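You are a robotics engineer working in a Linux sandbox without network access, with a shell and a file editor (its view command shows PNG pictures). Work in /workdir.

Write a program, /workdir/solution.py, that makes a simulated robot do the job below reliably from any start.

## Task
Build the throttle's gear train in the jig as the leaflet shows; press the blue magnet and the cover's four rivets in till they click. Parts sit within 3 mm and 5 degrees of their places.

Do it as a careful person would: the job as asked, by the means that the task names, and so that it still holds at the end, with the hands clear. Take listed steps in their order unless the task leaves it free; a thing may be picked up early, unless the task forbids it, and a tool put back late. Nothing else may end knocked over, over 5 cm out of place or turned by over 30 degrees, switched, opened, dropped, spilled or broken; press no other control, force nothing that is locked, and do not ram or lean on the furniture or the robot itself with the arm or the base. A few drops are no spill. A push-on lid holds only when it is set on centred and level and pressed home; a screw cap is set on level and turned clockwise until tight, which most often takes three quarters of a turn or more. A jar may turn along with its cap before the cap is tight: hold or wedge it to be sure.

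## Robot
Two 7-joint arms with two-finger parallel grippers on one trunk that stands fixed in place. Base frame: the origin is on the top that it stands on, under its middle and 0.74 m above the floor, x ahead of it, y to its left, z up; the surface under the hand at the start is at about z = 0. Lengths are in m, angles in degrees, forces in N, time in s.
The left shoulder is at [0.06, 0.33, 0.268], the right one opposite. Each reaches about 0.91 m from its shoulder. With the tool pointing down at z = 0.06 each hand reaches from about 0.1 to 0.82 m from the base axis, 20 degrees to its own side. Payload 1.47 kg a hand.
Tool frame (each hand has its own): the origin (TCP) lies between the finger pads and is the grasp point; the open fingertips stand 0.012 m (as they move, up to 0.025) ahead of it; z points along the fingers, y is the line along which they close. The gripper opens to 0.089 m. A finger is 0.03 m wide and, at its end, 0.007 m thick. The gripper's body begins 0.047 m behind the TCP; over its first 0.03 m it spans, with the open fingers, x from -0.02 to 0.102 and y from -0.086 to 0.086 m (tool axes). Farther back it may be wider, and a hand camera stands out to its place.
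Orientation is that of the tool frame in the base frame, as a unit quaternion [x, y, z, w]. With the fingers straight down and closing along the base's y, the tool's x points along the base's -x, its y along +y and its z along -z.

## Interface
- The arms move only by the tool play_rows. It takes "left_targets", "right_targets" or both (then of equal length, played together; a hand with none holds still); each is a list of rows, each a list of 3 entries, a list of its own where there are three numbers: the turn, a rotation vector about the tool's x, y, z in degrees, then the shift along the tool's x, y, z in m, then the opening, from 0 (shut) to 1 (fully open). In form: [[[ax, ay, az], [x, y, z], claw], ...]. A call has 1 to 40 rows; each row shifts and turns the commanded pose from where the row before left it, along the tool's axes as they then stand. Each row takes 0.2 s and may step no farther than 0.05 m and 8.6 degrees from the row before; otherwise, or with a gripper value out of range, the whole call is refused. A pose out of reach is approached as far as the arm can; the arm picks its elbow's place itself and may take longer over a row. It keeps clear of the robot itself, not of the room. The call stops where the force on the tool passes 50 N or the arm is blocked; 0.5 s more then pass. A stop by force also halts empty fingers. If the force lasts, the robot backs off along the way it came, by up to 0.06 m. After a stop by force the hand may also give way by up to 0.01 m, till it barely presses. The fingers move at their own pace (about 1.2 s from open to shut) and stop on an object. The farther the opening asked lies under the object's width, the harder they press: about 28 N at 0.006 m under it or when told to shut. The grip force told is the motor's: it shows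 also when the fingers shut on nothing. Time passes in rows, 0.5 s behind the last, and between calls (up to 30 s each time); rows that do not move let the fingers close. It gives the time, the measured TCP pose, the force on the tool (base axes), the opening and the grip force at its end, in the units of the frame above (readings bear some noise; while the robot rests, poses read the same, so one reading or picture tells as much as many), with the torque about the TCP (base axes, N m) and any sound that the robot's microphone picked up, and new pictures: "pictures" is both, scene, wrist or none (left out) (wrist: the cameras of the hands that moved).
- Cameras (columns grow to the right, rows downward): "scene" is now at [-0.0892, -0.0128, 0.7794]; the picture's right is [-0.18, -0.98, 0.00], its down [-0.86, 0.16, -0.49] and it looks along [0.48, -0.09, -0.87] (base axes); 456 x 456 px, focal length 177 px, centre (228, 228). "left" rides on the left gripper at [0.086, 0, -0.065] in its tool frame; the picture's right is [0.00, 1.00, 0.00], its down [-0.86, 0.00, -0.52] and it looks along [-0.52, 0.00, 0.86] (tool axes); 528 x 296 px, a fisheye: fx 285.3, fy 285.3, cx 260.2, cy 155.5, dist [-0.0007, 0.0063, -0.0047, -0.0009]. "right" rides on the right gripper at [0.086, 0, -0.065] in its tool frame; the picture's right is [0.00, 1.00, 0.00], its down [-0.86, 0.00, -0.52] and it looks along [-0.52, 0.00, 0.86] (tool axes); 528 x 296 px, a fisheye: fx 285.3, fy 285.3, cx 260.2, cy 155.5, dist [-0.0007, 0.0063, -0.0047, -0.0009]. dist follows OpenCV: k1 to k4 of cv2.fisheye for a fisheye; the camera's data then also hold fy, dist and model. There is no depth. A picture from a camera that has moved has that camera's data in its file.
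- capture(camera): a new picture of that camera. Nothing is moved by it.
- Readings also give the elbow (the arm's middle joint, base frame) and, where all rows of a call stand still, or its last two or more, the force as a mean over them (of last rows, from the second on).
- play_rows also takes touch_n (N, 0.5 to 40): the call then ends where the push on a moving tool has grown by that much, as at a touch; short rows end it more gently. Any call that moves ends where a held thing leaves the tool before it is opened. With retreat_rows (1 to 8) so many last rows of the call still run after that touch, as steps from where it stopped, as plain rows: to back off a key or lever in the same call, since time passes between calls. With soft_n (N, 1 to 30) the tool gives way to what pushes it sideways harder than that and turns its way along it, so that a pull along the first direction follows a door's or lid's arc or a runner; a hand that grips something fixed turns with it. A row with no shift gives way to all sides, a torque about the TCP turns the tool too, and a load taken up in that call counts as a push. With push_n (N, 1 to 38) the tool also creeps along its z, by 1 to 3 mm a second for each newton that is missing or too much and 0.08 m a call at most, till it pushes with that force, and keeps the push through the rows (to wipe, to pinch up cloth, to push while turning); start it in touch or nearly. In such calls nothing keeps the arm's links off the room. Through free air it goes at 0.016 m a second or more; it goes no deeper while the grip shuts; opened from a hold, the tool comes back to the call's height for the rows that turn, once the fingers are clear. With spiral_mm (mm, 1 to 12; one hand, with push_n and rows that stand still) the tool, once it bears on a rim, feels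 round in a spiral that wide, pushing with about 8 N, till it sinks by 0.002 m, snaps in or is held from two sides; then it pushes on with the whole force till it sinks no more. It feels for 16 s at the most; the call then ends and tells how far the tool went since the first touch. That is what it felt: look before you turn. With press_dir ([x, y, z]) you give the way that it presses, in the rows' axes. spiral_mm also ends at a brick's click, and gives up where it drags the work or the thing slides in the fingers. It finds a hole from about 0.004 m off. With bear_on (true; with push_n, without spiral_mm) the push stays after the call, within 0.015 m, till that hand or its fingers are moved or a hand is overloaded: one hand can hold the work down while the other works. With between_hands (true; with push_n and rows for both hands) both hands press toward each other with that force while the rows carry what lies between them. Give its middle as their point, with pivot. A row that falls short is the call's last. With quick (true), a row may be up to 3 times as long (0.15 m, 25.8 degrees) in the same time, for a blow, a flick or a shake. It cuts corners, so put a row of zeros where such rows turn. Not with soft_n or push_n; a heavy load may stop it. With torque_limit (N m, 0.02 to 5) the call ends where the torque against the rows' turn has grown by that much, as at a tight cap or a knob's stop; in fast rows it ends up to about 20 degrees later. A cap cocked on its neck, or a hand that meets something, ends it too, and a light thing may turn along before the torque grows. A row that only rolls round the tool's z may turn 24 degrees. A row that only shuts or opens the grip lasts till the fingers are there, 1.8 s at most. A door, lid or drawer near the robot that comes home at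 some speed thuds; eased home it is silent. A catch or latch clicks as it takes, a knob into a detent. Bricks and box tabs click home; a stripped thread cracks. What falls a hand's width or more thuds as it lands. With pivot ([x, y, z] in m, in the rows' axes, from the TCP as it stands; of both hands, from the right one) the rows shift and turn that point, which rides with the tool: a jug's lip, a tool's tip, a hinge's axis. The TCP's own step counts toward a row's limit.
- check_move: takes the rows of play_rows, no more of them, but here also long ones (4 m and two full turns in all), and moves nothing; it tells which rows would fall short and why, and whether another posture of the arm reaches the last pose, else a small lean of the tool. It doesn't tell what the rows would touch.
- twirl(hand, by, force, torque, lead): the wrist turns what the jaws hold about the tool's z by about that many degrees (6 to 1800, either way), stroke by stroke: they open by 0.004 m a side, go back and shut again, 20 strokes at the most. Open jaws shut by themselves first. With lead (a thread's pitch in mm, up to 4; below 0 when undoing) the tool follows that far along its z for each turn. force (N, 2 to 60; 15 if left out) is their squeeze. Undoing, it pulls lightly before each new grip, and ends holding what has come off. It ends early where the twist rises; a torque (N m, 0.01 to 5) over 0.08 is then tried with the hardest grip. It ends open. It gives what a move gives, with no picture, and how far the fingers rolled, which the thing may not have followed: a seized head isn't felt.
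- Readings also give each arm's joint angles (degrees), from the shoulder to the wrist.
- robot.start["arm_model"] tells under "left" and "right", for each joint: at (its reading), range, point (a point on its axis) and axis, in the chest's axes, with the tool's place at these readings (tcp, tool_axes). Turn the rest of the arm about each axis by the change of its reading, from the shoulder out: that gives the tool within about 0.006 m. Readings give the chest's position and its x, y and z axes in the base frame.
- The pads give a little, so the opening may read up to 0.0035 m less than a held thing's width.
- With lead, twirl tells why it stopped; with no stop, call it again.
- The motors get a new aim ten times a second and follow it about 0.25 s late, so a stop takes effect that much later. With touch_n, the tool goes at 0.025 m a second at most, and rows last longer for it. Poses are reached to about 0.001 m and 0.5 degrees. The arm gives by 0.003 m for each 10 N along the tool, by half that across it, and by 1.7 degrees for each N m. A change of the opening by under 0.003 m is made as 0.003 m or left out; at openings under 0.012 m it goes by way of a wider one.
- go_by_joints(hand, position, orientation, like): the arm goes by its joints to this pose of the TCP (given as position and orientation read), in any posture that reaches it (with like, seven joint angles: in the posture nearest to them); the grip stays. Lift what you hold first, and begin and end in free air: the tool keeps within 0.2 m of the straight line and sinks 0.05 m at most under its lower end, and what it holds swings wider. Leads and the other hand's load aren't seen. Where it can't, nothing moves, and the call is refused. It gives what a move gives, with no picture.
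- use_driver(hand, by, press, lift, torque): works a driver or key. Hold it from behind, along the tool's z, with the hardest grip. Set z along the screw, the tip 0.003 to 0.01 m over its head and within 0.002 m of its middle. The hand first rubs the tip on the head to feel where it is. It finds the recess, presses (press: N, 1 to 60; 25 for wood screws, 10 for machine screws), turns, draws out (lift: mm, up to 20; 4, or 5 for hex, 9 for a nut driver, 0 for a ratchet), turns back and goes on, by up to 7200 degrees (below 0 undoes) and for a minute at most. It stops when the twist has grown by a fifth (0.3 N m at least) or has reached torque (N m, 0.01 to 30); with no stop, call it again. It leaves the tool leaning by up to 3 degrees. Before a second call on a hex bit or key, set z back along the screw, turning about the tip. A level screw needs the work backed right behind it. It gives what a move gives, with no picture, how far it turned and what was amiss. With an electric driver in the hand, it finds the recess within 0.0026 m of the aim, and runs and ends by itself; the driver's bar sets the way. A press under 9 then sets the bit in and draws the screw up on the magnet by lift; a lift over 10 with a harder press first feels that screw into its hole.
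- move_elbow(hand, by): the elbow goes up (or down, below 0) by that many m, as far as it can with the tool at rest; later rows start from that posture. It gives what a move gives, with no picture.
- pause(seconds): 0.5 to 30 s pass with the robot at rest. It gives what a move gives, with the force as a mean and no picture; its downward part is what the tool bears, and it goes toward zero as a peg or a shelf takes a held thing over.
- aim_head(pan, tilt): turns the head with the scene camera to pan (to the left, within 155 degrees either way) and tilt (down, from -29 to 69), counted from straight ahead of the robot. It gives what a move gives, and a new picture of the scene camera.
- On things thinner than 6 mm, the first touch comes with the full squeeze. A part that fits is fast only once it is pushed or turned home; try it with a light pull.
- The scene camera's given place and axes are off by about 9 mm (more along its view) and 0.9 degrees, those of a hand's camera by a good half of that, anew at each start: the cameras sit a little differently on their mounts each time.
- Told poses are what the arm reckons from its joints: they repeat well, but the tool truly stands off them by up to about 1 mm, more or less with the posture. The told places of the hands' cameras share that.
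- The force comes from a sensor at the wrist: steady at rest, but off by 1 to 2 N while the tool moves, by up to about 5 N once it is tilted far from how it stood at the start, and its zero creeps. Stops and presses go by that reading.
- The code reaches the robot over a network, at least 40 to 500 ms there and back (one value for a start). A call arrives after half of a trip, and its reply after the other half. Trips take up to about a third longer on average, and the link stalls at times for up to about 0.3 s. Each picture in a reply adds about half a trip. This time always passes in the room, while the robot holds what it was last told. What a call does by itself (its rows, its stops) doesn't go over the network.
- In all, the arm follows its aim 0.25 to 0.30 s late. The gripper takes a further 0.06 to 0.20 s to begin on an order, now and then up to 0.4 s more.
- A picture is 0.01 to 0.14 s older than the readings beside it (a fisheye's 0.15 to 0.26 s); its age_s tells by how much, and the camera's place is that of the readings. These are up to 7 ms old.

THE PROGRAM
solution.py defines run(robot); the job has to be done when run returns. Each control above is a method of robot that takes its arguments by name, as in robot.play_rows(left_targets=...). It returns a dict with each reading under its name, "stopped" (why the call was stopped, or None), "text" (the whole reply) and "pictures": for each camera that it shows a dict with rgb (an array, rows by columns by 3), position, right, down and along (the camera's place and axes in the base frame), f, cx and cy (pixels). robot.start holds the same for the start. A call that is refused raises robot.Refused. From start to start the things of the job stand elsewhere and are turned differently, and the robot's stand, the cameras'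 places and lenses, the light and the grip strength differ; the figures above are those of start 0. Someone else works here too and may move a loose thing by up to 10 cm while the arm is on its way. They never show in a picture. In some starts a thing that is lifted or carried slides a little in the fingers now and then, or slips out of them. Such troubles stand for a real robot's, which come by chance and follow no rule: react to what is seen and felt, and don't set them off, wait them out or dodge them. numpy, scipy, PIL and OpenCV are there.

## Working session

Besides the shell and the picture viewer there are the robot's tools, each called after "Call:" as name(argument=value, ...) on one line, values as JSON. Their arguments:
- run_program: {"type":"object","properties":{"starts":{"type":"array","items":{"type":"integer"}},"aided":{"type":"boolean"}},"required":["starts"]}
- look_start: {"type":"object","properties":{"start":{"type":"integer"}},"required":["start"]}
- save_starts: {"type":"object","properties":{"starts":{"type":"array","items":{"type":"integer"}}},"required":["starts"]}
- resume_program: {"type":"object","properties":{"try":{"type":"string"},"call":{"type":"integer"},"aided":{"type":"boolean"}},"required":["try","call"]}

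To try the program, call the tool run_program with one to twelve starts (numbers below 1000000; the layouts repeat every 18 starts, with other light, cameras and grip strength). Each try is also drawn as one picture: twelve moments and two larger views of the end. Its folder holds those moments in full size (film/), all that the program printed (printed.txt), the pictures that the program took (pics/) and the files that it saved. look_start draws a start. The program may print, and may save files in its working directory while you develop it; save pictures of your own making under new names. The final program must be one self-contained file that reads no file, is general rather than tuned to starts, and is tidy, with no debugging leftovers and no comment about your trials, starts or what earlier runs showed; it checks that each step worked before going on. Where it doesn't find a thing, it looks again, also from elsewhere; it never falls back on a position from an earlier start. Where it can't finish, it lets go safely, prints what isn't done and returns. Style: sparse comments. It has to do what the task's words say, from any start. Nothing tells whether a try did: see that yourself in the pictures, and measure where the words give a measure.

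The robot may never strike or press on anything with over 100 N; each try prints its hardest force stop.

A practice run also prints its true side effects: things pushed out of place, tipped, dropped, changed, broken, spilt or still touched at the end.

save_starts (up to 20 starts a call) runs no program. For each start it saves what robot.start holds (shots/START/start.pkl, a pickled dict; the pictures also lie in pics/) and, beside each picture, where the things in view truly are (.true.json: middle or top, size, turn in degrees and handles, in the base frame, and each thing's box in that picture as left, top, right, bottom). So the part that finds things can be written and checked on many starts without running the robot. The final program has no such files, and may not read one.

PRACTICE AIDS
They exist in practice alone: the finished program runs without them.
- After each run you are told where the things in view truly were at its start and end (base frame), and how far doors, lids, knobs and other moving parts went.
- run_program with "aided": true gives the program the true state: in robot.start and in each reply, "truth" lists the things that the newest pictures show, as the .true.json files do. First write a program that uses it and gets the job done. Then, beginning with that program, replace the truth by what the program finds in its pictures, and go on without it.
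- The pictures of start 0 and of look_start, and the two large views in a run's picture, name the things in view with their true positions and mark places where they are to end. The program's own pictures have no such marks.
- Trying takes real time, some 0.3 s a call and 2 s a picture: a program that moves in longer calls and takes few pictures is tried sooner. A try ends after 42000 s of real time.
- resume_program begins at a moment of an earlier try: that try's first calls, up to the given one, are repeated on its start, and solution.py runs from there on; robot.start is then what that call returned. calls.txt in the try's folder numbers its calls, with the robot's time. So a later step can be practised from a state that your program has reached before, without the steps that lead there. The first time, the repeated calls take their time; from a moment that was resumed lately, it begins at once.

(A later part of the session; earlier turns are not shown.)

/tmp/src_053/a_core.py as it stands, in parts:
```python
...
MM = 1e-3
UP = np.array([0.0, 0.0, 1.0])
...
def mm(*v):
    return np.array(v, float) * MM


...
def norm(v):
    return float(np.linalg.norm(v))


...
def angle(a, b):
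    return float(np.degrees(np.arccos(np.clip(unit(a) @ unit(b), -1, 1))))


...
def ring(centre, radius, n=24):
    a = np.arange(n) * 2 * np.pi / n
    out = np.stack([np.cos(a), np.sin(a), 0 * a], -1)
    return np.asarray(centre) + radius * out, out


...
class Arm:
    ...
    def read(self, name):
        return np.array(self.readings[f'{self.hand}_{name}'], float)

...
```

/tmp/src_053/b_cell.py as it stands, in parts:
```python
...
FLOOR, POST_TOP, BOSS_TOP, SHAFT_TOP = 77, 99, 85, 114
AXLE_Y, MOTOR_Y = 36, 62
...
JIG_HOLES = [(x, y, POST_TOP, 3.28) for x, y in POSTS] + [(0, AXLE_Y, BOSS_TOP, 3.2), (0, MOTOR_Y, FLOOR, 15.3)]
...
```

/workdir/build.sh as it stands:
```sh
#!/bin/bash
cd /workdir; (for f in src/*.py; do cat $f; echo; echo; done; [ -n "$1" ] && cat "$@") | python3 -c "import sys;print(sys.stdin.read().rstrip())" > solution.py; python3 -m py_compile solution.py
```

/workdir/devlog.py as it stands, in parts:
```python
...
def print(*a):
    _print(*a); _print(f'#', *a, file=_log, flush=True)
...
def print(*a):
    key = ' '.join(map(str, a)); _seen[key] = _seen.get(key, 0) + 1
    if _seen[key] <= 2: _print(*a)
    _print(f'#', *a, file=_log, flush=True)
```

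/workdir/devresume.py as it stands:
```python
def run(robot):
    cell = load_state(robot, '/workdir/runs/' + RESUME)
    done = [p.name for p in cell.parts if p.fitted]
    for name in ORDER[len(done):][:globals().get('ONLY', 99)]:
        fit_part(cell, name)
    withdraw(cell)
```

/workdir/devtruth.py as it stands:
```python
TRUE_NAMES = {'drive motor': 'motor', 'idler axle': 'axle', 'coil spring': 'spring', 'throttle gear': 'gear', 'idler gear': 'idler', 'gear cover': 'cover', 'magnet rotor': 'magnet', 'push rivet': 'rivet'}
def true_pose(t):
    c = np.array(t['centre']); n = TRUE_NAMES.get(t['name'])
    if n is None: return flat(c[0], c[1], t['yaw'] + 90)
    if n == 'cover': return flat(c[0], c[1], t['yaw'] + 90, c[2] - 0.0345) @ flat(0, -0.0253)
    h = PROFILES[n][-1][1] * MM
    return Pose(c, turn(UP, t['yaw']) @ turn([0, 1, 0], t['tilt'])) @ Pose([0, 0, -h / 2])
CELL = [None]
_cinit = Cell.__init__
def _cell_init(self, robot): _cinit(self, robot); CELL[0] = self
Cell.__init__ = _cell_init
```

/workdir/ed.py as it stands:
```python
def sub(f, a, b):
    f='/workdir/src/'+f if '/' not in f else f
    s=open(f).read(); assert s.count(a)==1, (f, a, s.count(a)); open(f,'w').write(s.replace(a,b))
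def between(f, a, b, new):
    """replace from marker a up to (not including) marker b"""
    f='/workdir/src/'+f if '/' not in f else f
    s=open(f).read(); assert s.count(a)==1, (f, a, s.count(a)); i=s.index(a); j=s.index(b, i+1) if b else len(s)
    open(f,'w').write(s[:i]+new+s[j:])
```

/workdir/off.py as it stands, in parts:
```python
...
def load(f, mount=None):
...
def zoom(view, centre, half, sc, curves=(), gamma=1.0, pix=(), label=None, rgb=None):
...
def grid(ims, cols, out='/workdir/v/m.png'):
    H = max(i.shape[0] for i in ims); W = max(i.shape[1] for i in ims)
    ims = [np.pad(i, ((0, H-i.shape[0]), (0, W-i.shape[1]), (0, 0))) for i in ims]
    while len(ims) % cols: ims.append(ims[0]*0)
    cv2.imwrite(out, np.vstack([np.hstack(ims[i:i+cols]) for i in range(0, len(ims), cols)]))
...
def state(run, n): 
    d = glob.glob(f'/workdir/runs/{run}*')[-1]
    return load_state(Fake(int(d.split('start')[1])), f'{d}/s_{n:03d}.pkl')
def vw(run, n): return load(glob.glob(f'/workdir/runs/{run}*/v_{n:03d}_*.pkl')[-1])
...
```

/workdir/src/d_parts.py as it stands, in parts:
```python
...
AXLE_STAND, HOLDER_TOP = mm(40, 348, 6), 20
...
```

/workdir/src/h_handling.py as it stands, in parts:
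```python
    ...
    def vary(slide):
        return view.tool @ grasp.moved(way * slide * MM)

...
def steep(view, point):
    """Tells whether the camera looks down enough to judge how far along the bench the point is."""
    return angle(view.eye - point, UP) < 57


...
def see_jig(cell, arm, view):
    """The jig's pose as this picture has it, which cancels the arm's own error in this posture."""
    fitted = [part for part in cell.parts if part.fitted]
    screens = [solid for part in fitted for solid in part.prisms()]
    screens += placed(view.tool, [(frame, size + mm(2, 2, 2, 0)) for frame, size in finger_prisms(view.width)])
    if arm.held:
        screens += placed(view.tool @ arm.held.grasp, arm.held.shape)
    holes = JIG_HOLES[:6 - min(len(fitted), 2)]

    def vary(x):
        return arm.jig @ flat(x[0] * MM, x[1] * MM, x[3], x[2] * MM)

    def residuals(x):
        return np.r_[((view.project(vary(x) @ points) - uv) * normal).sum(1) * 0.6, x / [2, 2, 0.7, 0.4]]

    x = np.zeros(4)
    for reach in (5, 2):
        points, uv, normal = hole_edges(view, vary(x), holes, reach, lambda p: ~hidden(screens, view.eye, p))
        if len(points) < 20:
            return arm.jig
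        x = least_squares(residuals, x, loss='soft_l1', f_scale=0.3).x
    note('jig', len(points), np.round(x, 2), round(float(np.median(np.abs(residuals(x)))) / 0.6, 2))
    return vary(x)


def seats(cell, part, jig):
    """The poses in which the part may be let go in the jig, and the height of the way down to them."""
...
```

```bash
cd /workdir && for s in 1080 1081 1082 1083 1084 1085 1087; do echo == $s; awk '/DROP/{f=1} f' runs/055_start$s/log.txt | grep "^# \(DROP\|holder\|inspect\|faint\|closer\|racked\)" | cut -c1-110 | head -7; done; echo == 1086; awk '/DROP/{f=1} f' runs/055_start1086/log.txt | cut -c1-180 | awk '/^#/ || /insert|press|take|lift/' | head -75
```

```text
== 1080
# DROP axle [ 42. 347. 107.]
# racked 0.61 -1.8 err [5.7 9.7 6. ] tilt 0/90 yaw 0/-136.0
# holder 0.86 err [-0.2  0.5  0. ] tilt 90/90 yaw -47/-136.0
# inspect axle 0.91 err [-0.1  1.3  0. ] tilt 90/90 yaw 134/-136.0
== 1081
# DROP axle [ 41. 347. 108.]
# racked 0.77 -1.98 err [ 28.5 -45.4  26. ] tilt 0/90 yaw 0/-46.0
# holder 0.97 err [-0.4 -1.4  0. ] tilt 90/90 yaw -136/-46.0
# inspect axle 0.96 err [ 0.8 -1.3  0. ] tilt 90/90 yaw -136/-46.0
== 1082
# DROP axle [ 37. 346.  92.]
# racked 0.5 -1.58 err [-44.  -20.8  24. ] tilt 0/94 yaw 0/-113.0
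# holder 0.96 err [-2.6  0.3 -2. ] tilt 90/94 yaw 162/-113.0
# inspect axle 0.96 err [-1.8  0.3  0.3] tilt 86/94 yaw 160/-113.0
# inspect axle 0.86 err [-1.5 -0.5  0. ] tilt 90/90 yaw -22/69.0
== 1083
# DROP axle [ 28. 327.  91.]
# racked 0.45 -0.9 err [-3.3 36.9  6. ] tilt 0/90 yaw 0/-138.0
# racked 0.45 -1.23 err [-2.8 37.4  6. ] tilt 0/90 yaw 0/-138.0
# holder 0.92 err [-0.5 -1.2  0. ] tilt 90/90 yaw -47/-138.0
# inspect axle 0.89 err [ 0.  -0.4  0. ] tilt 90/90 yaw -49/-138.0
== 1084
# DROP axle [ 30. 342. 103.]
# racked 0.8 -1.87 err [ 51.1 -50.6  26. ] tilt 0/90 yaw 0/-176.0
# holder 0.96 err [ 0.6 -0.1  0. ] tilt 90/90 yaw -86/-176.0
# inspect axle 0.94 err [-0.4 -0.2  0. ] tilt 90/90 yaw -85/-176.0
# racked 0.59 -1.82 err [ 49.8 -55.1  26. ] tilt 0/90 yaw 0/-172.0
# holder 0.96 err [-0.9  0.   0. ] tilt 90/90 yaw 97/-172.0
# inspect axle 0.95 err [-0.2  0.5  0. ] tilt 90/90 yaw -82/-172.0
== 1085
# DROP axle [ 52. 345.  90.]
# racked 0.47 -1.54 err [-12.    1.1 -14. ] tilt 0/0 yaw 0/-91.0
# holder 0.77 err [ -8.6 -28.9 -20. ] tilt 90/0 yaw -110/-91.0
# inspect axle 0.42 err [1.3 0.8 0. ] tilt 0/0 yaw -0/-91.0
# racked 0.51 -1.55 err [-13.    0.8 -14. ] tilt 0/0 yaw 0/-91.0
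# holder 0.47 err [ -8.9 -28.5 -20. ] tilt 90/0 yaw -112/-91.0
# inspect axle 0.55 err [ 0.5 -0.3  0. ] tilt 0/0 yaw 46/-91.0
== 1087
# DROP axle [ 27. 346. 100.]
# racked 0.51 -1.67 err [ 12.4   1.3 -14. ] tilt 0/0 yaw 0/-90.0
# holder 0.28 err [ 13.1  22.  -20. ] tilt 90/0 yaw 6/-90.0
# inspect axle 0.56 err [ 1.7 -0.6  0. ] tilt 0/0 yaw -8/-90.0
# inspect axle 0.69 err [ 1.  -0.1  0. ] tilt 0/0 yaw -2/-90.0
== 1086
# DROP axle [ 40. 346. 105.]
# axle: the axle is not between the fingers
74 t182.9 c62 r304 l line<lift<recover<fit_part 9 {'touch_n': 10} p [400.5, 344.0, 149.6] F [-0.5, 0.3, 0.1] w 11.9 g 0.1  
# STATE 74 axle
76 t184.7 c62 r307 l look<look<look_at<see_holder   p [401.7, 346.3, 100.8] F [-0.3, 0.3, 0.2] w 11.9 g None  taken
# racked 0.64 -1.74 err [-12.6  16.8   6. ] tilt 0/90 yaw 0/180.0
# holder 0.9 err [1.  1.4 0. ] tilt 90/90 yaw 90/180.0
78 t187.5 c63 r311 l look<look<look_at<inspect   p [401.1, 323.2, 102.9] F [-0.4, 0.4, 0.0] w 11.9 g None  taken
80 t192.0 c64 r316 l look<look<look_at<inspect   p [413.5, 316.0, 102.3] F [-0.3, 0.2, 0.1] w 11.9 g None  taken
# inspect axle 0.9 err [0.4 1.2 0. ] tilt 90/90 yaw 91/180.0
# plan left (6, 6) 11.1 [-23.4   0.   51.5] 18 [0. 0. 1.]
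81 t202.1 c72 r337 l grip<take<take<fetch 1  p [413.5, 315.7, 102.3] F [-0.4, 0.1, 0.2] w 18.0 g 0.1  
82 t203.5 c72 r338 l swing_to<follow<travel<take   p [412.5, 358.9, 91.7] F [-0.3, 0.1, 0.3] w 18.0 g 0.1 J[ -4  -8  -1 151   0  37 -94] 
83 t203.5 c72 r339 l look<look<take<take   p [412.5, 358.9, 91.7] F [-0.3, 0.1, 0.3] w 18.0 g None  taken
# hover axle 0.9 1.0 [-0.7  -1.03  0.  ] err [-0.3  0.2  0. ] tilt 90/90 yaw 91/180.0 True
84 t205.1 c73 r340 l line<settle<take<take 1  p [411.2, 357.3, 81.2] F [-0.5, 0.3, 0.4] w 18.0 g 0.2  
85 t207.7 c73 r342 l line<take<take<fetch 9 {'touch_n': 6} p [411.5, 357.4, 48.5] F [-0.4, 0.2, 0.2] w 18.0 g 0.0  
86 t209.5 c73 r344 l line<take<take<fetch 7 {'touch_n': 3} p [411.5, 357.5, 45.2] F [-0.2, 0.2, 0.4] w 18.0 g 0.0  stopped in row 5 (left hand): TOUCH
87 t211.1 c73 r345 l grip<take<take<fetch 1  p [411.4, 357.5, 45.2] F [-0.5, 0.2, 0.2] w 5.4 g 27.2  
88 t211.1 c73 r347 l look<look<see_gripped<take   p [411.4, 357.5, 45.2] F [-0.5, 0.2, 0.2] w 5.4 g None  taken
# gripped v_088_see_gripped axle 0.86 0.69 [-0.6  0.   0. ] TRUE [ 0.2 -0.2  0. ] tilt 90/90
89 t214.4 c73 r350 l line<lift<take<take 9 {'touch_n': 10} p [411.2, 357.5, 90.7] F [-0.5, 0.0, 0.0] w 5.4 g 27.1  
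92 t221.7 c74 r362 l look<look<insert<fit_part   p [366.4, 55.1, 150.6] F [-0.2, -0.4, -0.3] w 5.4 g None  taken
# jig 25 [ 5.38  9.73 -1.95 -0.08] 1.04
# held v_092_insert axle 0.61 0.14 [13.4  0.  -0. ] 0.55 TRUE [ 0.2 -0.5  0.8] tilt 0/0
93 t223.2 c74 r364 l line<settle<insert<fit_part 1  p [371.5, 65.3, 146.2] F [0.0, -0.6, -0.3] w 5.4 g 27.4  
94 t226.8 c74 r368 l line<insert<fit_part<run 21 {'touch_n': 4} p [372.3, 64.5, 129.3] F [0.0, -0.5, 0.2] w 6.1 g 27.0  stopped in row 14 (left hand): TOUCH
# down axle [ 0.5 -0.6  7.9]
95 t244.3 c74 r387 l insert<fit_part<run<<module> 3 {'push_n': 8, 'spiral_mm': 5, 'press_dir': [1.0, 0.0, -0.0]} p [373.0, 59.4, 125.7] F [2.9, -0.8, 6.5] w 6.1 g 27.2  the left to
# spiral axle [ 1.4 -6.1  4.4]
96 t261.3 c74 r407 l insert<fit_part<run<<module> 3 {'push_n': 8, 'spiral_mm': 5, 'press_dir': [1.0, -0.01, -0.01]} p [371.3, 55.3, 122.0] F [5.0, -1.0, 6.2] w 6.1 g 26.4  the left
# spiral axle [-1.3 -9.7  0.6]
97 t261.3 c74 r408 l look<look<insert<fit_part   p [371.3, 55.3, 122.0] F [5.0, -1.0, 6.2] w 6.1 g None  taken
# in TRUE [-7.3 -0.3 -2.8] tilt 11/1
98 t263.7 c74 r410 l line<insert<fit_part<run 6  p [367.6, 54.2, 145.0] F [-0.3, -0.5, -0.6] w 5.4 g 26.9  
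99 t263.7 c74 r411 l look<look<insert<fit_part   p [367.6, 54.2, 145.0] F [-0.3, -0.5, -0.6] w 5.4 g None  taken
# jig 43 [ 0.24  0.25 -1.12  0.07] 0.88
# held v_099_insert axle 0.48 0.08 [-0.4  0.  -0. ] 0.55 TRUE [-7.4 -0.2 -2.7] tilt 12/0
100 t265.2 c74 r413 l line<settle<insert<fit_part 1  p [362.4, 55.1, 143.8] F [-0.2, -0.4, -0.3] w 5.4 g 27.8  
101 t266.3 c74 r414 l line<settle<insert<fit_part 1  p [367.0, 55.7, 147.4] F [-0.5, -0.5, -0.4] w 5.4 g 27.5  
102 t271.0 c74 r419 l line<insert<fit_part<run 21 {'touch_n': 4} p [367.0, 56.3, 122.0] F [-0.1, -0.6, 0.2] w 5.4 g 26.7  stopped in row 20 (left hand): TOUCH
# down axle [ 0.6  0.6 -0.3]
103 t271.0 c75 r420 l look<look<insert<fit_part   p [367.0, 56.3, 122.0] F [-0.1, -0.6, 0.2] w 5.4 g None  taken
# in TRUE [-7.4 -0.1 -3.2] tilt 13/0
104 t272.8 c75 r422 l grip<let_go<insert<fit_part 1  p [367.0, 56.3, 121.9] F [-0.2, -0.6, -0.3] w 12.9 g 0.1  
105 t275.5 c75 r424 l line<lift<insert<fit_part 9 {'touch_n': 10} p [367.5, 55.8, 167.3] F [-0.3, -0.4, -0.5] w 12.9 g 0.1  
106 t275.5 c75 r425 l look<look<insert<fit_part   p [367.5, 55.8, 167.3] F [-0.3, -0.4, -0.5] w 12.9 g None  taken
# seated axle 0.63 0.09 [([5.9, 66.9, 65.0], 18, -85.0)]
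107 t277.8 c75 r427 l grip<press<fit_part<run 1  p [367.6, 55.8, 167.0] F [-0.3, -0.3, -0.5] w 0.0 g 22.4  
108 t281.1 c76 r431 l swing_to<follow<travel<press   p [360.4, 33.8, 237.7] F [-0.7, 0.4, -0.3] w 0.0 g 22.5 J[ 41  -9   3 125   0  64  44] 
109 t282.3 c76 r432 l swing_to<follow<travel<press   p [360.8, 34.0, 182.2] F [-0.8, 0.0, 0.0] w 0.0 g 23.0 J[ 41  -6   4 131   0  55  44] 
110 t284.1 c76 r433 l line<press<fit_part<run 5 {'touch_n': 4} p [360.8, 34.0, 159.8] F [-0.8, 0.1, 0.0] w 0.0 g 22.7  
111 t288.1 c76 r437 l line<press<fit_part<run 16 {'touch_n': 4} p [360.9, 34.1, 136.2] F [-0.5, 0.0, -0.1] w 0.0 g 22.4  
# press touch axle [ 0.2 -0.2 -5.1]
# press end [ 0.2 -0.2 -5.1] [ 0.3 -0.1 -0.1] 0
112 t289.9 c76 r438 l line<press<fit_part<run 5  p [360.5, 34.3, 182.7] F [-0.7, 0.1, -0.1] w 0.0 g 22.6  
113 t289.9 c76 r439 l look<look<press<fit_part   p [360.5, 34.3, 182.7] F [-0.7, 0.1, -0.1] w 0.0 g None  taken
# pressed [([5.9, 66.9, 65.0], 18, -85.0)]
# axle: the axle is not in its place
# STATE 113 axle
115 t293.0 c76 r443 l look<look<look_at<see_holder   p [401.9, 347.3, 100.5] F [-0.6, 0.0, -0.1] w 0.0 g None  taken
# racked 0.65 -1.86 err [ 33.4 280.3 -36. ] tilt 0/18 yaw 0/-85.0
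# holder 0.55 err [-184.5  327.9  -62. ] tilt 90/18 yaw -153/-85.0
117 t297.7 c78 r450 l look<look<look_at<seek   p [340.6, 68.4, 280.7] F [-0.5, 0.0, -0.1] w 0.0 g None  taken
119 t302.6 c80 r456 l look<look<look_at<seek   p [530.7, 33.8, 226.4] F [-0.7, 0.0, -0.2] w 0.0 g None  taken
121 t307.4 c81 r462 l look<look<look_at<seek   p [178.8, -18.2, 262.0] F [-0.7, 0.0, 0.0] w 0.0 g None  taken
123 t314.2 c85 r471 l look<look<look_at<inspect   p [282.0, 54.6, 94.2] F [-0.4, 0.0, 0.0] w 0.0 g None  taken
125 t317.8 c85 r475 l look<look<look_at<inspect   p [274.7, 42.1, 94.6] F [-0.5, -0.1, -0.2] w 0.0 g None  taken
# inspect axle 0.0 err [-78.3 -30.  -50.2] tilt 94/18 yaw 87/-85.0
128 t326.3 c90 r486 l look<look<look_at<see_holder   p [400.3, 344.9, 101.0] F [-0.5, -0.1, -0.3] w 0.0 g None  taken
# racked 0.59 -1.88 err [ 34.9 282.3 -36. ] tilt 0/18 yaw 0/-85.0
# holder 0.65 err [-15.5 195.5 -62. ] tilt 90/18 yaw 24/-85.0
130 t329.5 c91 r490 l look<look<look_at<seek   p [288.9, 81.6, 280.1] F [-0.3, 0.0, -0.2] w 0.0 g None  taken
132 t336.3 c93 r499 l look<look<look_at<seek   p [289.4, 212.2, 226.4] F [-0.6, -0.1, -0.2] w 0.0 g None  taken
134 t341.1 c94 r504 l look<look<look_at<seek   p [199.6, -64.0, 262.4] F [-0.5, 0.0, 0.0] w 0.0 g None  taken
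```

```bash
cd /workdir && python3 - <<'E'
import glob,re,numpy as np
np.set_printoptions(precision=2,suppress=True,linewidth=150)
R=[]
for f in sorted(glob.glob('runs/0[345]*/log.txt')):
    L=open(f).read().split('\n')
    for i,l in enumerate(L):
        if l.startswith('# jig '):
            v=[float(x) for x in re.findall(r'-?\d+\.?\d*',l)]
            if len(v)==6: R.append((f.split('/')[1],L[i-1].split()[0],L[i+1].split()[3] if L[i+1].startswith('# held') else '',v))
A=np.array([r[3] for r in R]); d=np.hypot(A[:,1],A[:,2])
print(len(A),'shift pct',np.percentile(d,[50,90,99,100]),'z',np.percentile(abs(A[:,3]),[50,90,99,100]),'res',np.percentile(A[:,5],[50,90,99,100]),'n',np.percentile(A[:,0],[0,1,10,50]))
for r,x in zip(R,d):
    if x>1.8 or r[3][5]>0.6 or abs(r[3][3])>1.3: print(*r)
E
sed -n '/^def hole_edges/,/^def calibrate/p' src/c_jig.py
```

```text
459 shift pct [ 0.34  0.8   1.72 11.12] z [0.19 0.62 1.15 2.03] res [0.27 0.44 0.64 1.04] n [21.   31.58 48.   72.  ]
031_start24 302 cover [72.0, -0.27, 0.5, 1.53, 0.06, 0.19]
036_start46 161 gear [70.0, -0.35, -1.11, 1.05, -0.13, 0.93]
043_start1043 100 motor [54.0, 0.92, 4.79, 0.43, 0.01, 0.37]
043_start1050 97 motor [45.0, 1.43, 3.75, 0.01, 0.3, 0.29]
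046_start1043 103 motor [58.0, 1.7, 4.73, 0.54, 0.05, 0.33]
047_start1075 75 motor [44.0, -0.07, 1.44, -0.07, 1.15, 0.64]
047_start1075 102 axle [21.0, 0.26, -1.37, -2.03, -0.43, 0.42]
049_start1067 130 spring [72.0, 0.11, 0.42, 0.02, -0.02, 0.68]
049_start1069 166 gear [96.0, 0.75, 0.17, 0.26, 0.02, 0.62]
049_start1071 102 axle [113.0, -0.42, -0.06, 0.12, 0.05, 0.64]
055_start1086 92 axle [25.0, 5.38, 9.73, -1.95, -0.08, 1.04]
055_start1086 99 axle [43.0, 0.24, 0.25, -1.12, 0.07, 0.88]
def hole_edges(view, jig, holes, reach, in_sight=None):
    """Rim points of the dark holes in the jig's frame, with their places and normals in the picture."""
    rings = [ring(mm(x, y, z), r * MM, 24 if r < 8 else 48) for x, y, z, r in holes]
    points, outward = (np.vstack(v) for v in zip(*rings))
    uv, normal = view.normals(jig @ points, np.cross(UP, outward) @ jig.R.T, outward @ jig.R.T)
    uv, strength = view.edges(view.grey, uv, normal, reach)
    keep = strength > 0.06 * ndi.map_coordinates(view.grey, (uv + 2 * normal).T[::-1], order=1) + 2
    if in_sight:
        keep &= in_sight(jig @ (points + UP * MM))
    return points[keep], uv[keep], normal[keep]


def calibrate(views, guesses, mount, jig):
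```

```bash
cd /workdir && for a in "043_start1043 100" "043_start1050 97" "046_start1043 103"; do set -- $a; echo == $a; sed -n "/^$2 /,/pressed/p" runs/$1/log.txt | cut -c1-150 | grep "^#\|look<insert" | head -9; done; cat > t82.py <<'E'
from off import *
import off
ims=[]
for run,k in (('043_start1043',100),('043_start1050',97),('046_start1043',103),('055_start1086',92),('055_start1086',99),('049_start1071',102)):
    n=max(int(f[-7:-4]) for f in glob.glob(f'runs/{run}/s_*.pkl') if int(f[-7:-4])<k); cell=state(run,n); v=vw(run,k)
    rings=[cell.jig@ring(mm(x,y,z),r*MM,24)[0] for x,y,z,r in JIG_HOLES]
    print(run,k,'slant',round(angle(v.eye-cell.jig@mm(0,40,90),UP)))
    ims.append(cv2.resize(zoom(v,cell.jig@mm(0,40,90),130,2,curves=rings,label=run[-4:]+v.name),(440,440)))
grid(ims,3)
E
python3 t82.py
```

```text
== 043_start1043 100
100 t193.6 c42 r196 l look<look<insert<fit_part   p [264.6, 177.5, 151.4] F [0.1, -0.5, -1.0] w 29.6 g None  taken
# jig 54 [0.92 4.79 0.43 0.01] 0.37
# held v_100_insert motor 0.78 0.97 [1.4 0.  0.4] 0.35 TRUE [ 2.5  0.  -0. ] tilt 0/0
# down motor [-0.4 -0.8 35.7]
# spiral motor [ 0.1  2.7 27.3]
# spiral motor [-0.6 -2.5 20.4]
107 t217.3 c42 r218 l look<look<insert<fit_part   p [266.4, 180.8, 124.6] F [0.0, -0.3, 0.5] w 29.3 g None  taken
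# in TRUE [ 0.5 -0.4  1.6] tilt 5/2
110 t221.7 c42 r224 l look<look<insert<fit_part   p [267.6, 180.9, 169.2] F [0.5, -0.3, -0.1] w 34.4 g None  taken
== 043_start1050 97
97 t244.0 c66 r248 l look<look<insert<fit_part   p [368.4, 73.5, 152.3] F [0.1, 0.8, -1.0] w 29.5 g None  taken
# jig 45 [1.43 3.75 0.01 0.3 ] 0.29
# held v_097_insert motor 0.82 0.96 [0.3 0.  0.1] 0.34 TRUE [ 0.1 -0.3  0.3] tilt 0/0
# down motor [ 0.6 -1.8 32. ]
# spiral motor [ 0.4 -2.5 -1. ]
103 t256.2 c67 r260 l look<look<insert<fit_part   p [370.3, 75.1, 104.0] F [0.8, -0.5, 0.6] w 29.5 g None  taken
# in TRUE [-0.3 -0.6  1. ] tilt 2/1
106 t261.2 c67 r264 l look<look<insert<fit_part   p [369.8, 76.1, 148.4] F [-0.2, 0.8, 0.1] w 34.0 g None  taken
# seated motor 0.75 0.26 [([-0.2, 62.0, 74.0], 0, -22.0)]
== 046_start1043 103
103 t200.5 c44 r202 l look<look<insert<fit_part   p [265.3, 176.9, 151.7] F [0.6, -0.5, -1.1] w 28.9 g None  taken
# jig 58 [1.7  4.73 0.54 0.05] 0.33
# held v_103_insert motor 0.79 0.96 [ 0.4 -0.   0.1] 0.34 TRUE [ 0.7 -0.5  1. ] tilt 1/0
# down motor [ 0.1 -0.3 34.7]
# spiral motor [-1.5 -5.  -1. ]
109 t215.3 c44 r218 l look<look<insert<fit_part   p [265.1, 177.3, 104.2] F [-0.6, -0.7, 0.4] w 28.9 g None  taken
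# in TRUE [ 0.3 -0.3  1. ] tilt 1/1
112 t219.3 c44 r222 l look<look<insert<fit_part   p [264.7, 176.8, 149.4] F [0.2, -0.2, -0.1] w 34.4 g None  taken
# seated motor 0.82 0.25 [([0.7, 61.2, 74.0], 0, -152.0)]
043_start1043 100 slant 93
043_start1050 97 slant 90
046_start1043 103 slant 92
055_start1086 92 slant 104
055_start1086 99 slant 107
049_start1071 102 slant 36
```

View /workdir/v/m.png

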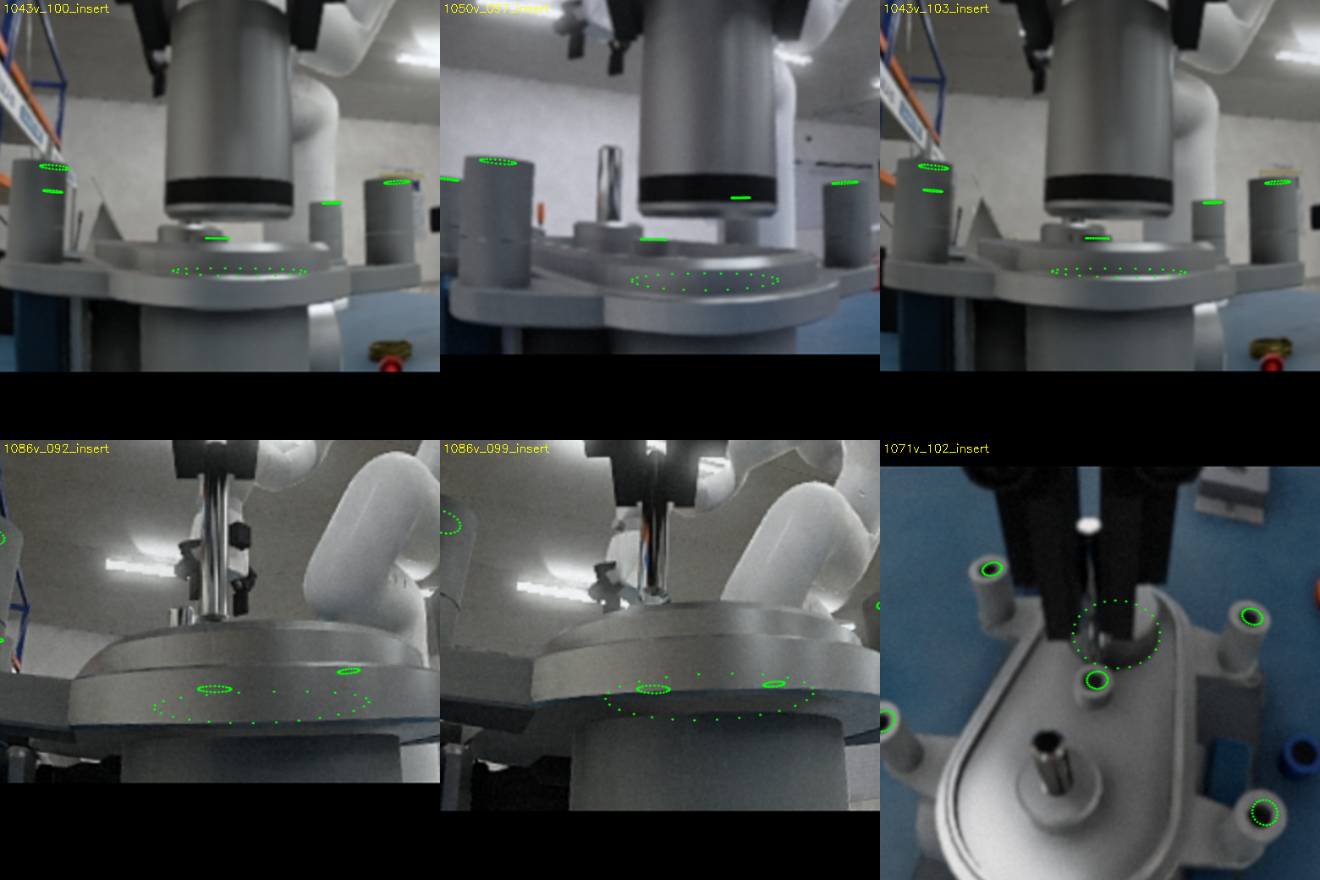

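```bash
cd /workdir && cat > t83.py <<'E'
from off import *
import re
R=[]
for f in sorted(glob.glob('runs/0[45]*/log.txt')+glob.glob('runs/03[4-9]*/log.txt')):
    d=f[:-8]; L=open(f).read().split('\n'); ss=sorted(glob.glob(d+'/s_*.pkl'))
    if not ss or '047_start1075' in d: continue
    try: jig=state(d.split('/')[1],int(ss[0].split('s_')[-1][:-4])).jig
    except Exception: continue
    for i,l in enumerate(L):
        if l.startswith('# jig '):
            x=[float(x) for x in re.findall(r'-?\d+\.?\d*',l)]; k=int(L[i-1].split()[0]); g=glob.glob(f'{d}/v_{k:03d}_*.pkl')
            if g and len(x)==6: R.append((angle(load(g[0]).eye-jig@mm(0,30,POST_TOP),UP),np.hypot(x[1],x[2]),abs(x[3]),x[5]))
R=np.array(R)
for a,b in ((0,40),(40,50),(50,57),(57,65),(65,75),(75,85),(85,130)):
    r=R[(R[:,0]>=a)&(R[:,0]<b)]
    if len(r): print(a,b,len(r),'shift med/max',np.round([np.median(r[:,1]),r[:,1].max()],2),'z max',r[:,2].max(),'res max',r[:,3].max())
E
python3 t83.py
```

```text
0 40 248 shift med/max [0.34 1.74] z max 1.18 res max 0.64
40 50 73 shift med/max [0.33 1.51] z max 0.98 res max 0.68
50 57 15 shift med/max [0.54 1.19] z max 0.95 res max 0.6
57 65 2 shift med/max [0.05 0.07] z max 0.71 res max 0.44
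65 75 10 shift med/max [0.74 1.42] z max 1.05 res max 0.93
85 130 5 shift med/max [ 4.88 11.12] z max 1.95 res max 1.04
```

```bash
cd /workdir && python3 - <<'E'
from ed import *
sub('h_handling.py',"""        if len(points) < 20:
            return arm.jig
""","""        if len(points) < 20 or not steep(view, arm.jig @ mm(0, AXLE_Y, POST_TOP)):
            return arm.jig
""")
sub('h_handling.py',"""    return vary(x)


def seats(""","""    return vary(x) if norm(x[:3]) < 3 else arm.jig


def seats(""")
E
awk '/DROP/{f=1} f' runs/055_start1084/log.txt | cut -c1-180 | awk '/^#/ || /insert|take|lift/' | sed -n 5,24p; echo; awk '/DROP/{f=1} f' runs/055_start1085/log.txt | cut -c1-180 | awk '/^#/ || /insert|take|lift/' | sed -n 5,36p
cat > t84.py <<'E'
from off import *
ims=[]
for run in ('055_start1085','055_start1087'):
    L=open(f'runs/{run}/log.txt').read().split('\n'); cell=state(run,int(sorted(glob.glob(f'runs/{run}/s_*.pkl'))[-1].split('s_')[-1][:-4])); st=cell.jig@AXLE_STAND
    fs=[f for f in sorted(glob.glob(f'runs/{run}/v_*inspect*'))][:4]
    for f in fs:
        v=load(f); ims.append(cv2.resize(zoom(v,st+UP*0.03,80,2,label=run[-4:]+v.name),(300,300)))
grid(ims,4)
E
python3 t84.py
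```

```text
78 t180.7 c65 r311 l look<look<look_at<see_holder   p [400.5, 397.5, 101.2] F [-0.4, -0.1, -0.2] w 12.0 g None  taken
# racked 0.8 -1.87 err [ 51.1 -50.6  26. ] tilt 0/90 yaw 0/-176.0
# holder 0.96 err [ 0.6 -0.1  0. ] tilt 90/90 yaw -86/-176.0
80 t183.9 c66 r314 l look<look<look_at<inspect   p [349.2, 431.9, 82.4] F [-0.2, -0.3, -0.2] w 12.0 g None  taken
82 t188.4 c67 r319 l look<look<look_at<inspect   p [361.3, 438.5, 82.3] F [-0.5, -0.1, -0.3] w 12.0 g None  taken
# inspect axle 0.94 err [-0.4 -0.2  0. ] tilt 90/90 yaw -85/-176.0
# plan left (6, 6) 11.3 [-23.4   0.   51.5] 18 [0. 0. 1.]
83 t198.5 c76 r343 l grip<take<take<fetch 1  p [361.2, 438.6, 82.2] F [-0.4, -0.1, -0.3] w 17.9 g 0.1  
84 t201.8 c76 r345 l swing_to<follow<travel<take   p [350.5, 416.5, 71.3] F [-0.3, -0.2, -0.3] w 17.9 g 0.1 J[-20 -15   3 162   2  32  77] 
85 t201.8 c76 r346 l look<look<take<take   p [350.5, 416.5, 71.3] F [-0.3, -0.2, -0.3] w 17.9 g None  taken
# hover axle 0.79 1.0 [ 0.38 -1.01 -0.  ] err [ 0.  -1.2  0. ] tilt 90/90 yaw -84/-176.0 True
86 t203.2 c76 r347 l line<settle<take<take 1  p [351.2, 415.6, 61.6] F [-0.2, -0.1, 0.0] w 17.9 g 0.0  
87 t205.7 c76 r349 l line<take<take<fetch 9 {'touch_n': 6} p [351.8, 415.7, 28.0] F [0.0, -0.2, -0.3] w 17.9 g 0.0  
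88 t207.3 c76 r350 l line<take<take<fetch 7 {'touch_n': 3} p [351.7, 416.0, 25.2] F [-0.1, 0.0, 0.1] w 17.9 g 0.0  stopped in row 5 (left hand): TOUCH
89 t208.9 c76 r352 l grip<take<take<fetch 1  p [351.6, 415.9, 25.2] F [-0.2, 0.0, -0.2] w 6.0 g 27.2  
90 t208.9 c76 r353 l look<look<see_gripped<take   p [351.6, 415.9, 25.2] F [-0.2, 0.0, -0.2] w 6.0 g None  taken
# gripped v_090_see_gripped axle 0.65 0.71 [-0.7  0.  -0. ] TRUE [ 1.1  1.2 -0. ] tilt 90/90
91 t211.8 c76 r357 l line<lift<take<take 9 {'touch_n': 10} p [351.1, 416.2, 70.2] F [-0.2, -0.1, -0.4] w 0.0 g 22.7  stopped in row 9 (left hand): the held thing left the tool; the
# axle: the axle is not between the fingers
93 t215.8 c76 r360 l line<lift<recover<fit_part 9 {'touch_n': 10} p [350.8, 415.9, 114.9] F [-0.4, 0.0, -0.5] w 12.0 g 0.1  

80 t207.2 c58 r312 l look<look<look_at<see_holder   p [401.1, 296.1, 100.0] F [0.1, -0.4, -0.3] w 11.9 g None  taken
# racked 0.47 -1.54 err [-12.    1.1 -14. ] tilt 0/0 yaw 0/-91.0
# holder 0.77 err [ -8.6 -28.9 -20. ] tilt 90/0 yaw -110/-91.0
82 t211.5 c60 r319 l look<look<look_at<inspect   p [384.2, 228.2, 92.2] F [0.2, -0.3, -0.3] w 11.9 g None  taken
84 t215.7 c60 r325 l look<look<look_at<inspect   p [412.3, 275.2, 102.1] F [0.4, -0.2, -0.1] w 11.9 g None  taken
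# inspect axle 0.42 err [1.3 0.8 0. ] tilt 0/0 yaw -0/-91.0
86 t220.3 c63 r331 l look<look<look_at<see_holder   p [401.1, 296.5, 99.9] F [-0.4, -0.1, -0.6] w 11.9 g None  taken
# racked 0.51 -1.55 err [-13.    0.8 -14. ] tilt 0/0 yaw 0/-91.0
# holder 0.47 err [ -8.9 -28.5 -20. ] tilt 90/0 yaw -112/-91.0
88 t225.4 c65 r340 l look<look<look_at<seek   p [364.6, 263.4, 279.9] F [0.1, 0.0, 0.0] w 11.9 g None  taken
90 t230.8 c66 r348 l look<look<look_at<inspect   p [393.2, 256.7, 112.2] F [0.0, 0.2, -0.1] w 11.9 g None  taken
92 t234.9 c67 r353 l look<look<look_at<inspect   p [421.0, 303.4, 122.0] F [-0.1, -0.3, 0.1] w 11.9 g None  taken
# inspect axle 0.55 err [ 0.5 -0.3  0. ] tilt 0/0 yaw 46/-91.0
# plan left (6, 0) 0.3 [ 0.  0. 49.] 18 [0. 0. 1.]
93 t242.4 c72 r366 l grip<take<take<fetch 1  p [421.0, 304.0, 121.9] F [-0.1, -0.3, 0.2] w 18.0 g 0.1  
94 t244.0 c72 r367 l swing_to<follow<travel<take   p [413.3, 291.0, 113.9] F [0.1, -0.3, 0.1] w 18.0 g 0.1 J[  3 -11   3 150   1  42  36] 
95 t244.0 c72 r368 l look<look<take<take   p [413.3, 291.0, 113.9] F [0.1, -0.3, 0.1] w 18.0 g None  taken
# hover axle 0.71 1.0 [2.45 1.55 0.  ] err [3.  1.3 0. ] tilt 0/0 yaw 46/-91.0 True
96 t246.1 c72 r369 l line<settle<take<take 1  p [413.1, 291.3, 103.7] F [0.0, -0.3, 0.5] w 18.0 g 0.1  
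97 t249.0 c72 r371 l line<take<take<fetch 9 {'touch_n': 6} p [413.2, 291.2, 68.7] F [0.2, 0.1, 0.2] w 18.0 g 0.1  
98 t250.2 c72 r372 l line<settle<take<take 1  p [413.4, 292.2, 68.8] F [0.3, 0.2, 0.1] w 18.0 g 0.1  
99 t251.5 c72 r373 l line<settle<take<take 1  p [413.3, 292.1, 68.7] F [0.3, 0.2, 0.2] w 18.0 g 0.1  
100 t253.4 c72 r374 l grip<take<take<fetch 1  p [413.3, 292.1, 68.7] F [0.3, 0.2, 0.0] w 6.1 g 27.3  
101 t253.4 c72 r375 l look<look<see_gripped<take   p [413.3, 292.1, 68.7] F [0.3, 0.2, 0.0] w 6.1 g None  taken
# gripped v_101_see_gripped axle 0.51 0.06 [ 1.5 -0.   0. ] TRUE [-0.3 -0.   0. ] tilt 0/0
102 t257.3 c73 r379 l line<lift<take<take 9 {'touch_n': 10} p [413.5, 292.3, 114.2] F [-0.2, 0.2, 0.0] w 6.1 g 27.1  
104 t259.8 c73 r383 l look<look<insert<fit_part   p [360.7, -18.4, 147.1] F [0.1, -0.1, -0.2] w 6.1 g None  taken
# jig 139 [-0.23  0.03 -0.12 -0.04] 0.32
# held v_104_insert axle 0.12 0.02 [ 0.  -0.   6.3] 0.72 TRUE [-0.7 -0.3 -0.6] tilt 0/0
105 t261.9 c73 r385 l line<settle<insert<fit_part 1  p [360.5, -17.9, 145.2] F [0.1, -0.2, -0.1] w 6.1 g 26.8  
106 t265.0 c73 r388 l line<insert<fit_part<run 21 {'touch_n': 4} p [361.0, -17.0, 133.3] F [-0.3, 0.1, -0.4] w 6.1 g 27.1  stopped in row 10 (left hand): TOUCH
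# down axle [ 0.2  0.6 12.7]
```

View /workdir/v/m.png

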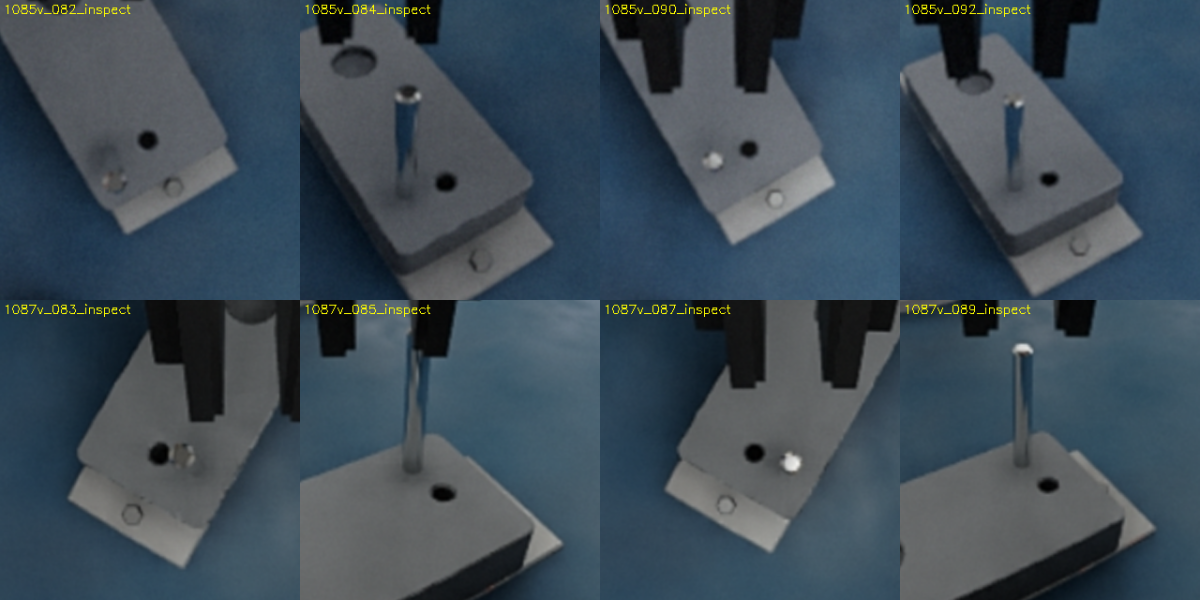

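```bash
cd /workdir && ls && cat dev.sh && cat final.py | head -80 && wc -l src/*.py && ls runs | tail -8
```

```text
__pycache__
base.py
build.sh
cam.py
chk.py
dev.sh
devaxle.py
devdrop.py
devlog.py
devone.py
devresume.py
devstate.py
devtruth.py
ed.py
ex1.py
ex2.py
ex3.py
ex4.py
ex5.py
ex6.py
ex7.py
ex8.py
final.py
kin.py
lg.sh
mont.py
off.py
pics
runs
shots
sm.py
solution.py
src
start0
t1.py
t10.py
t11.py
t12.py
t13.py
t14.py
t15.py
t16.py
t17.py
t18.py
t19.py
t2.py
t20.py
t21.py
t22.py
t23.py
t24.py
t25.py
t26.py
t27.py
t28.py
t29.py
t3.py
t31.py
t32.py
t33.py
t34.py
t35.py
t36.py
t37.py
t38.py
t39.py
t4.py
t40.py
t41.py
t42.py
t43.py
t44.py
t45.py
t46.py
t47.py
t48.py
t49.py
t5.py
t50.py
t51.py
t52.py
t53.py
t54.py
t55.py
t56.py
t57.py
t58.py
t59.py
t6.py
t60.py
t61.py
t62.py
t63.py
t64.py
t65.py
t66.py
t67.py
t68.py
t69.py
t7.py
t70.py
t71.py
t72.py
t73.py
t74.py
t75.py
t76.py
t77.py
t78.py
t79.py
t8.py
t80.py
t81.py
t82.py
t83.py
t84.py
t9.py
tr.py
v
#!/bin/bash
# dev.sh [run/s_NNN.pkl]: dev build, optionally resuming from a saved state
if [ -n "$1" ]; then echo "RESUME = '$1'" > /tmp/res.py; ./build.sh devlog.py devtruth.py devstate.py /tmp/res.py devresume.py; else ./build.sh devlog.py devtruth.py devstate.py; fi
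# builds the clean solution.py from src
import glob, re, ast, sys
out=[]
for f in sorted(glob.glob('/workdir/src/*.py')):
    lines=[l for l in open(f).read().strip().split('\n') if not re.match(r'\s*(note\(|save_state\(|cell\.look\(arm\); note\()',l)]
    out.append('\n'.join(lines))
s='\n\n\n'.join(out)+'\n'
open('/workdir/solution.py','w').write(s)
tree=ast.parse(s)
for w in ('note','versus','slid','truth','CELL','save_state'):
    assert not re.search(r'\b'+w+r'\b\s*[(\[]',s), w
for i,l in enumerate(s.split('\n'),1):
    if len(l)>120: print('long',i,len(l),l.strip()[:60])
names=[n.name for n in ast.walk(tree) if isinstance(n,(ast.FunctionDef,ast.ClassDef))]+[t.id for n in tree.body if isinstance(n,ast.Assign) for x in n.targets for t in ast.walk(x) if isinstance(t,ast.Name)]
for n in names:
    if len(re.findall(r'\b'+n+r'\b',s))<2 and not n.startswith('__') and n!='run': print('unused',n)
for fn in ast.walk(tree):
    if isinstance(fn,ast.FunctionDef):
        st={n.id for n in ast.walk(fn) if isinstance(n,ast.Name) and isinstance(n.ctx,ast.Store)}|{a.arg for a in fn.args.args}
        ld={n.id for n in ast.walk(fn) if isinstance(n,ast.Name) and isinstance(n.ctx,ast.Load)}
        for n in st-ld-{'_','self'}: print('unused local',fn.name,n)
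print(len(s.split('\n')),'lines')
   465 src/a_core.py
   297 src/b_cell.py
   185 src/c_jig.py
   148 src/d_parts.py
   268 src/e_vision.py
   181 src/f_survey.py
   199 src/g_grips.py
   414 src/h_handling.py
   191 src/i_job.py
  2348 total
055_start1081
055_start1082
055_start1083
055_start1084
055_start1085
055_start1086
055_start1087
clean_050.py.txt
```

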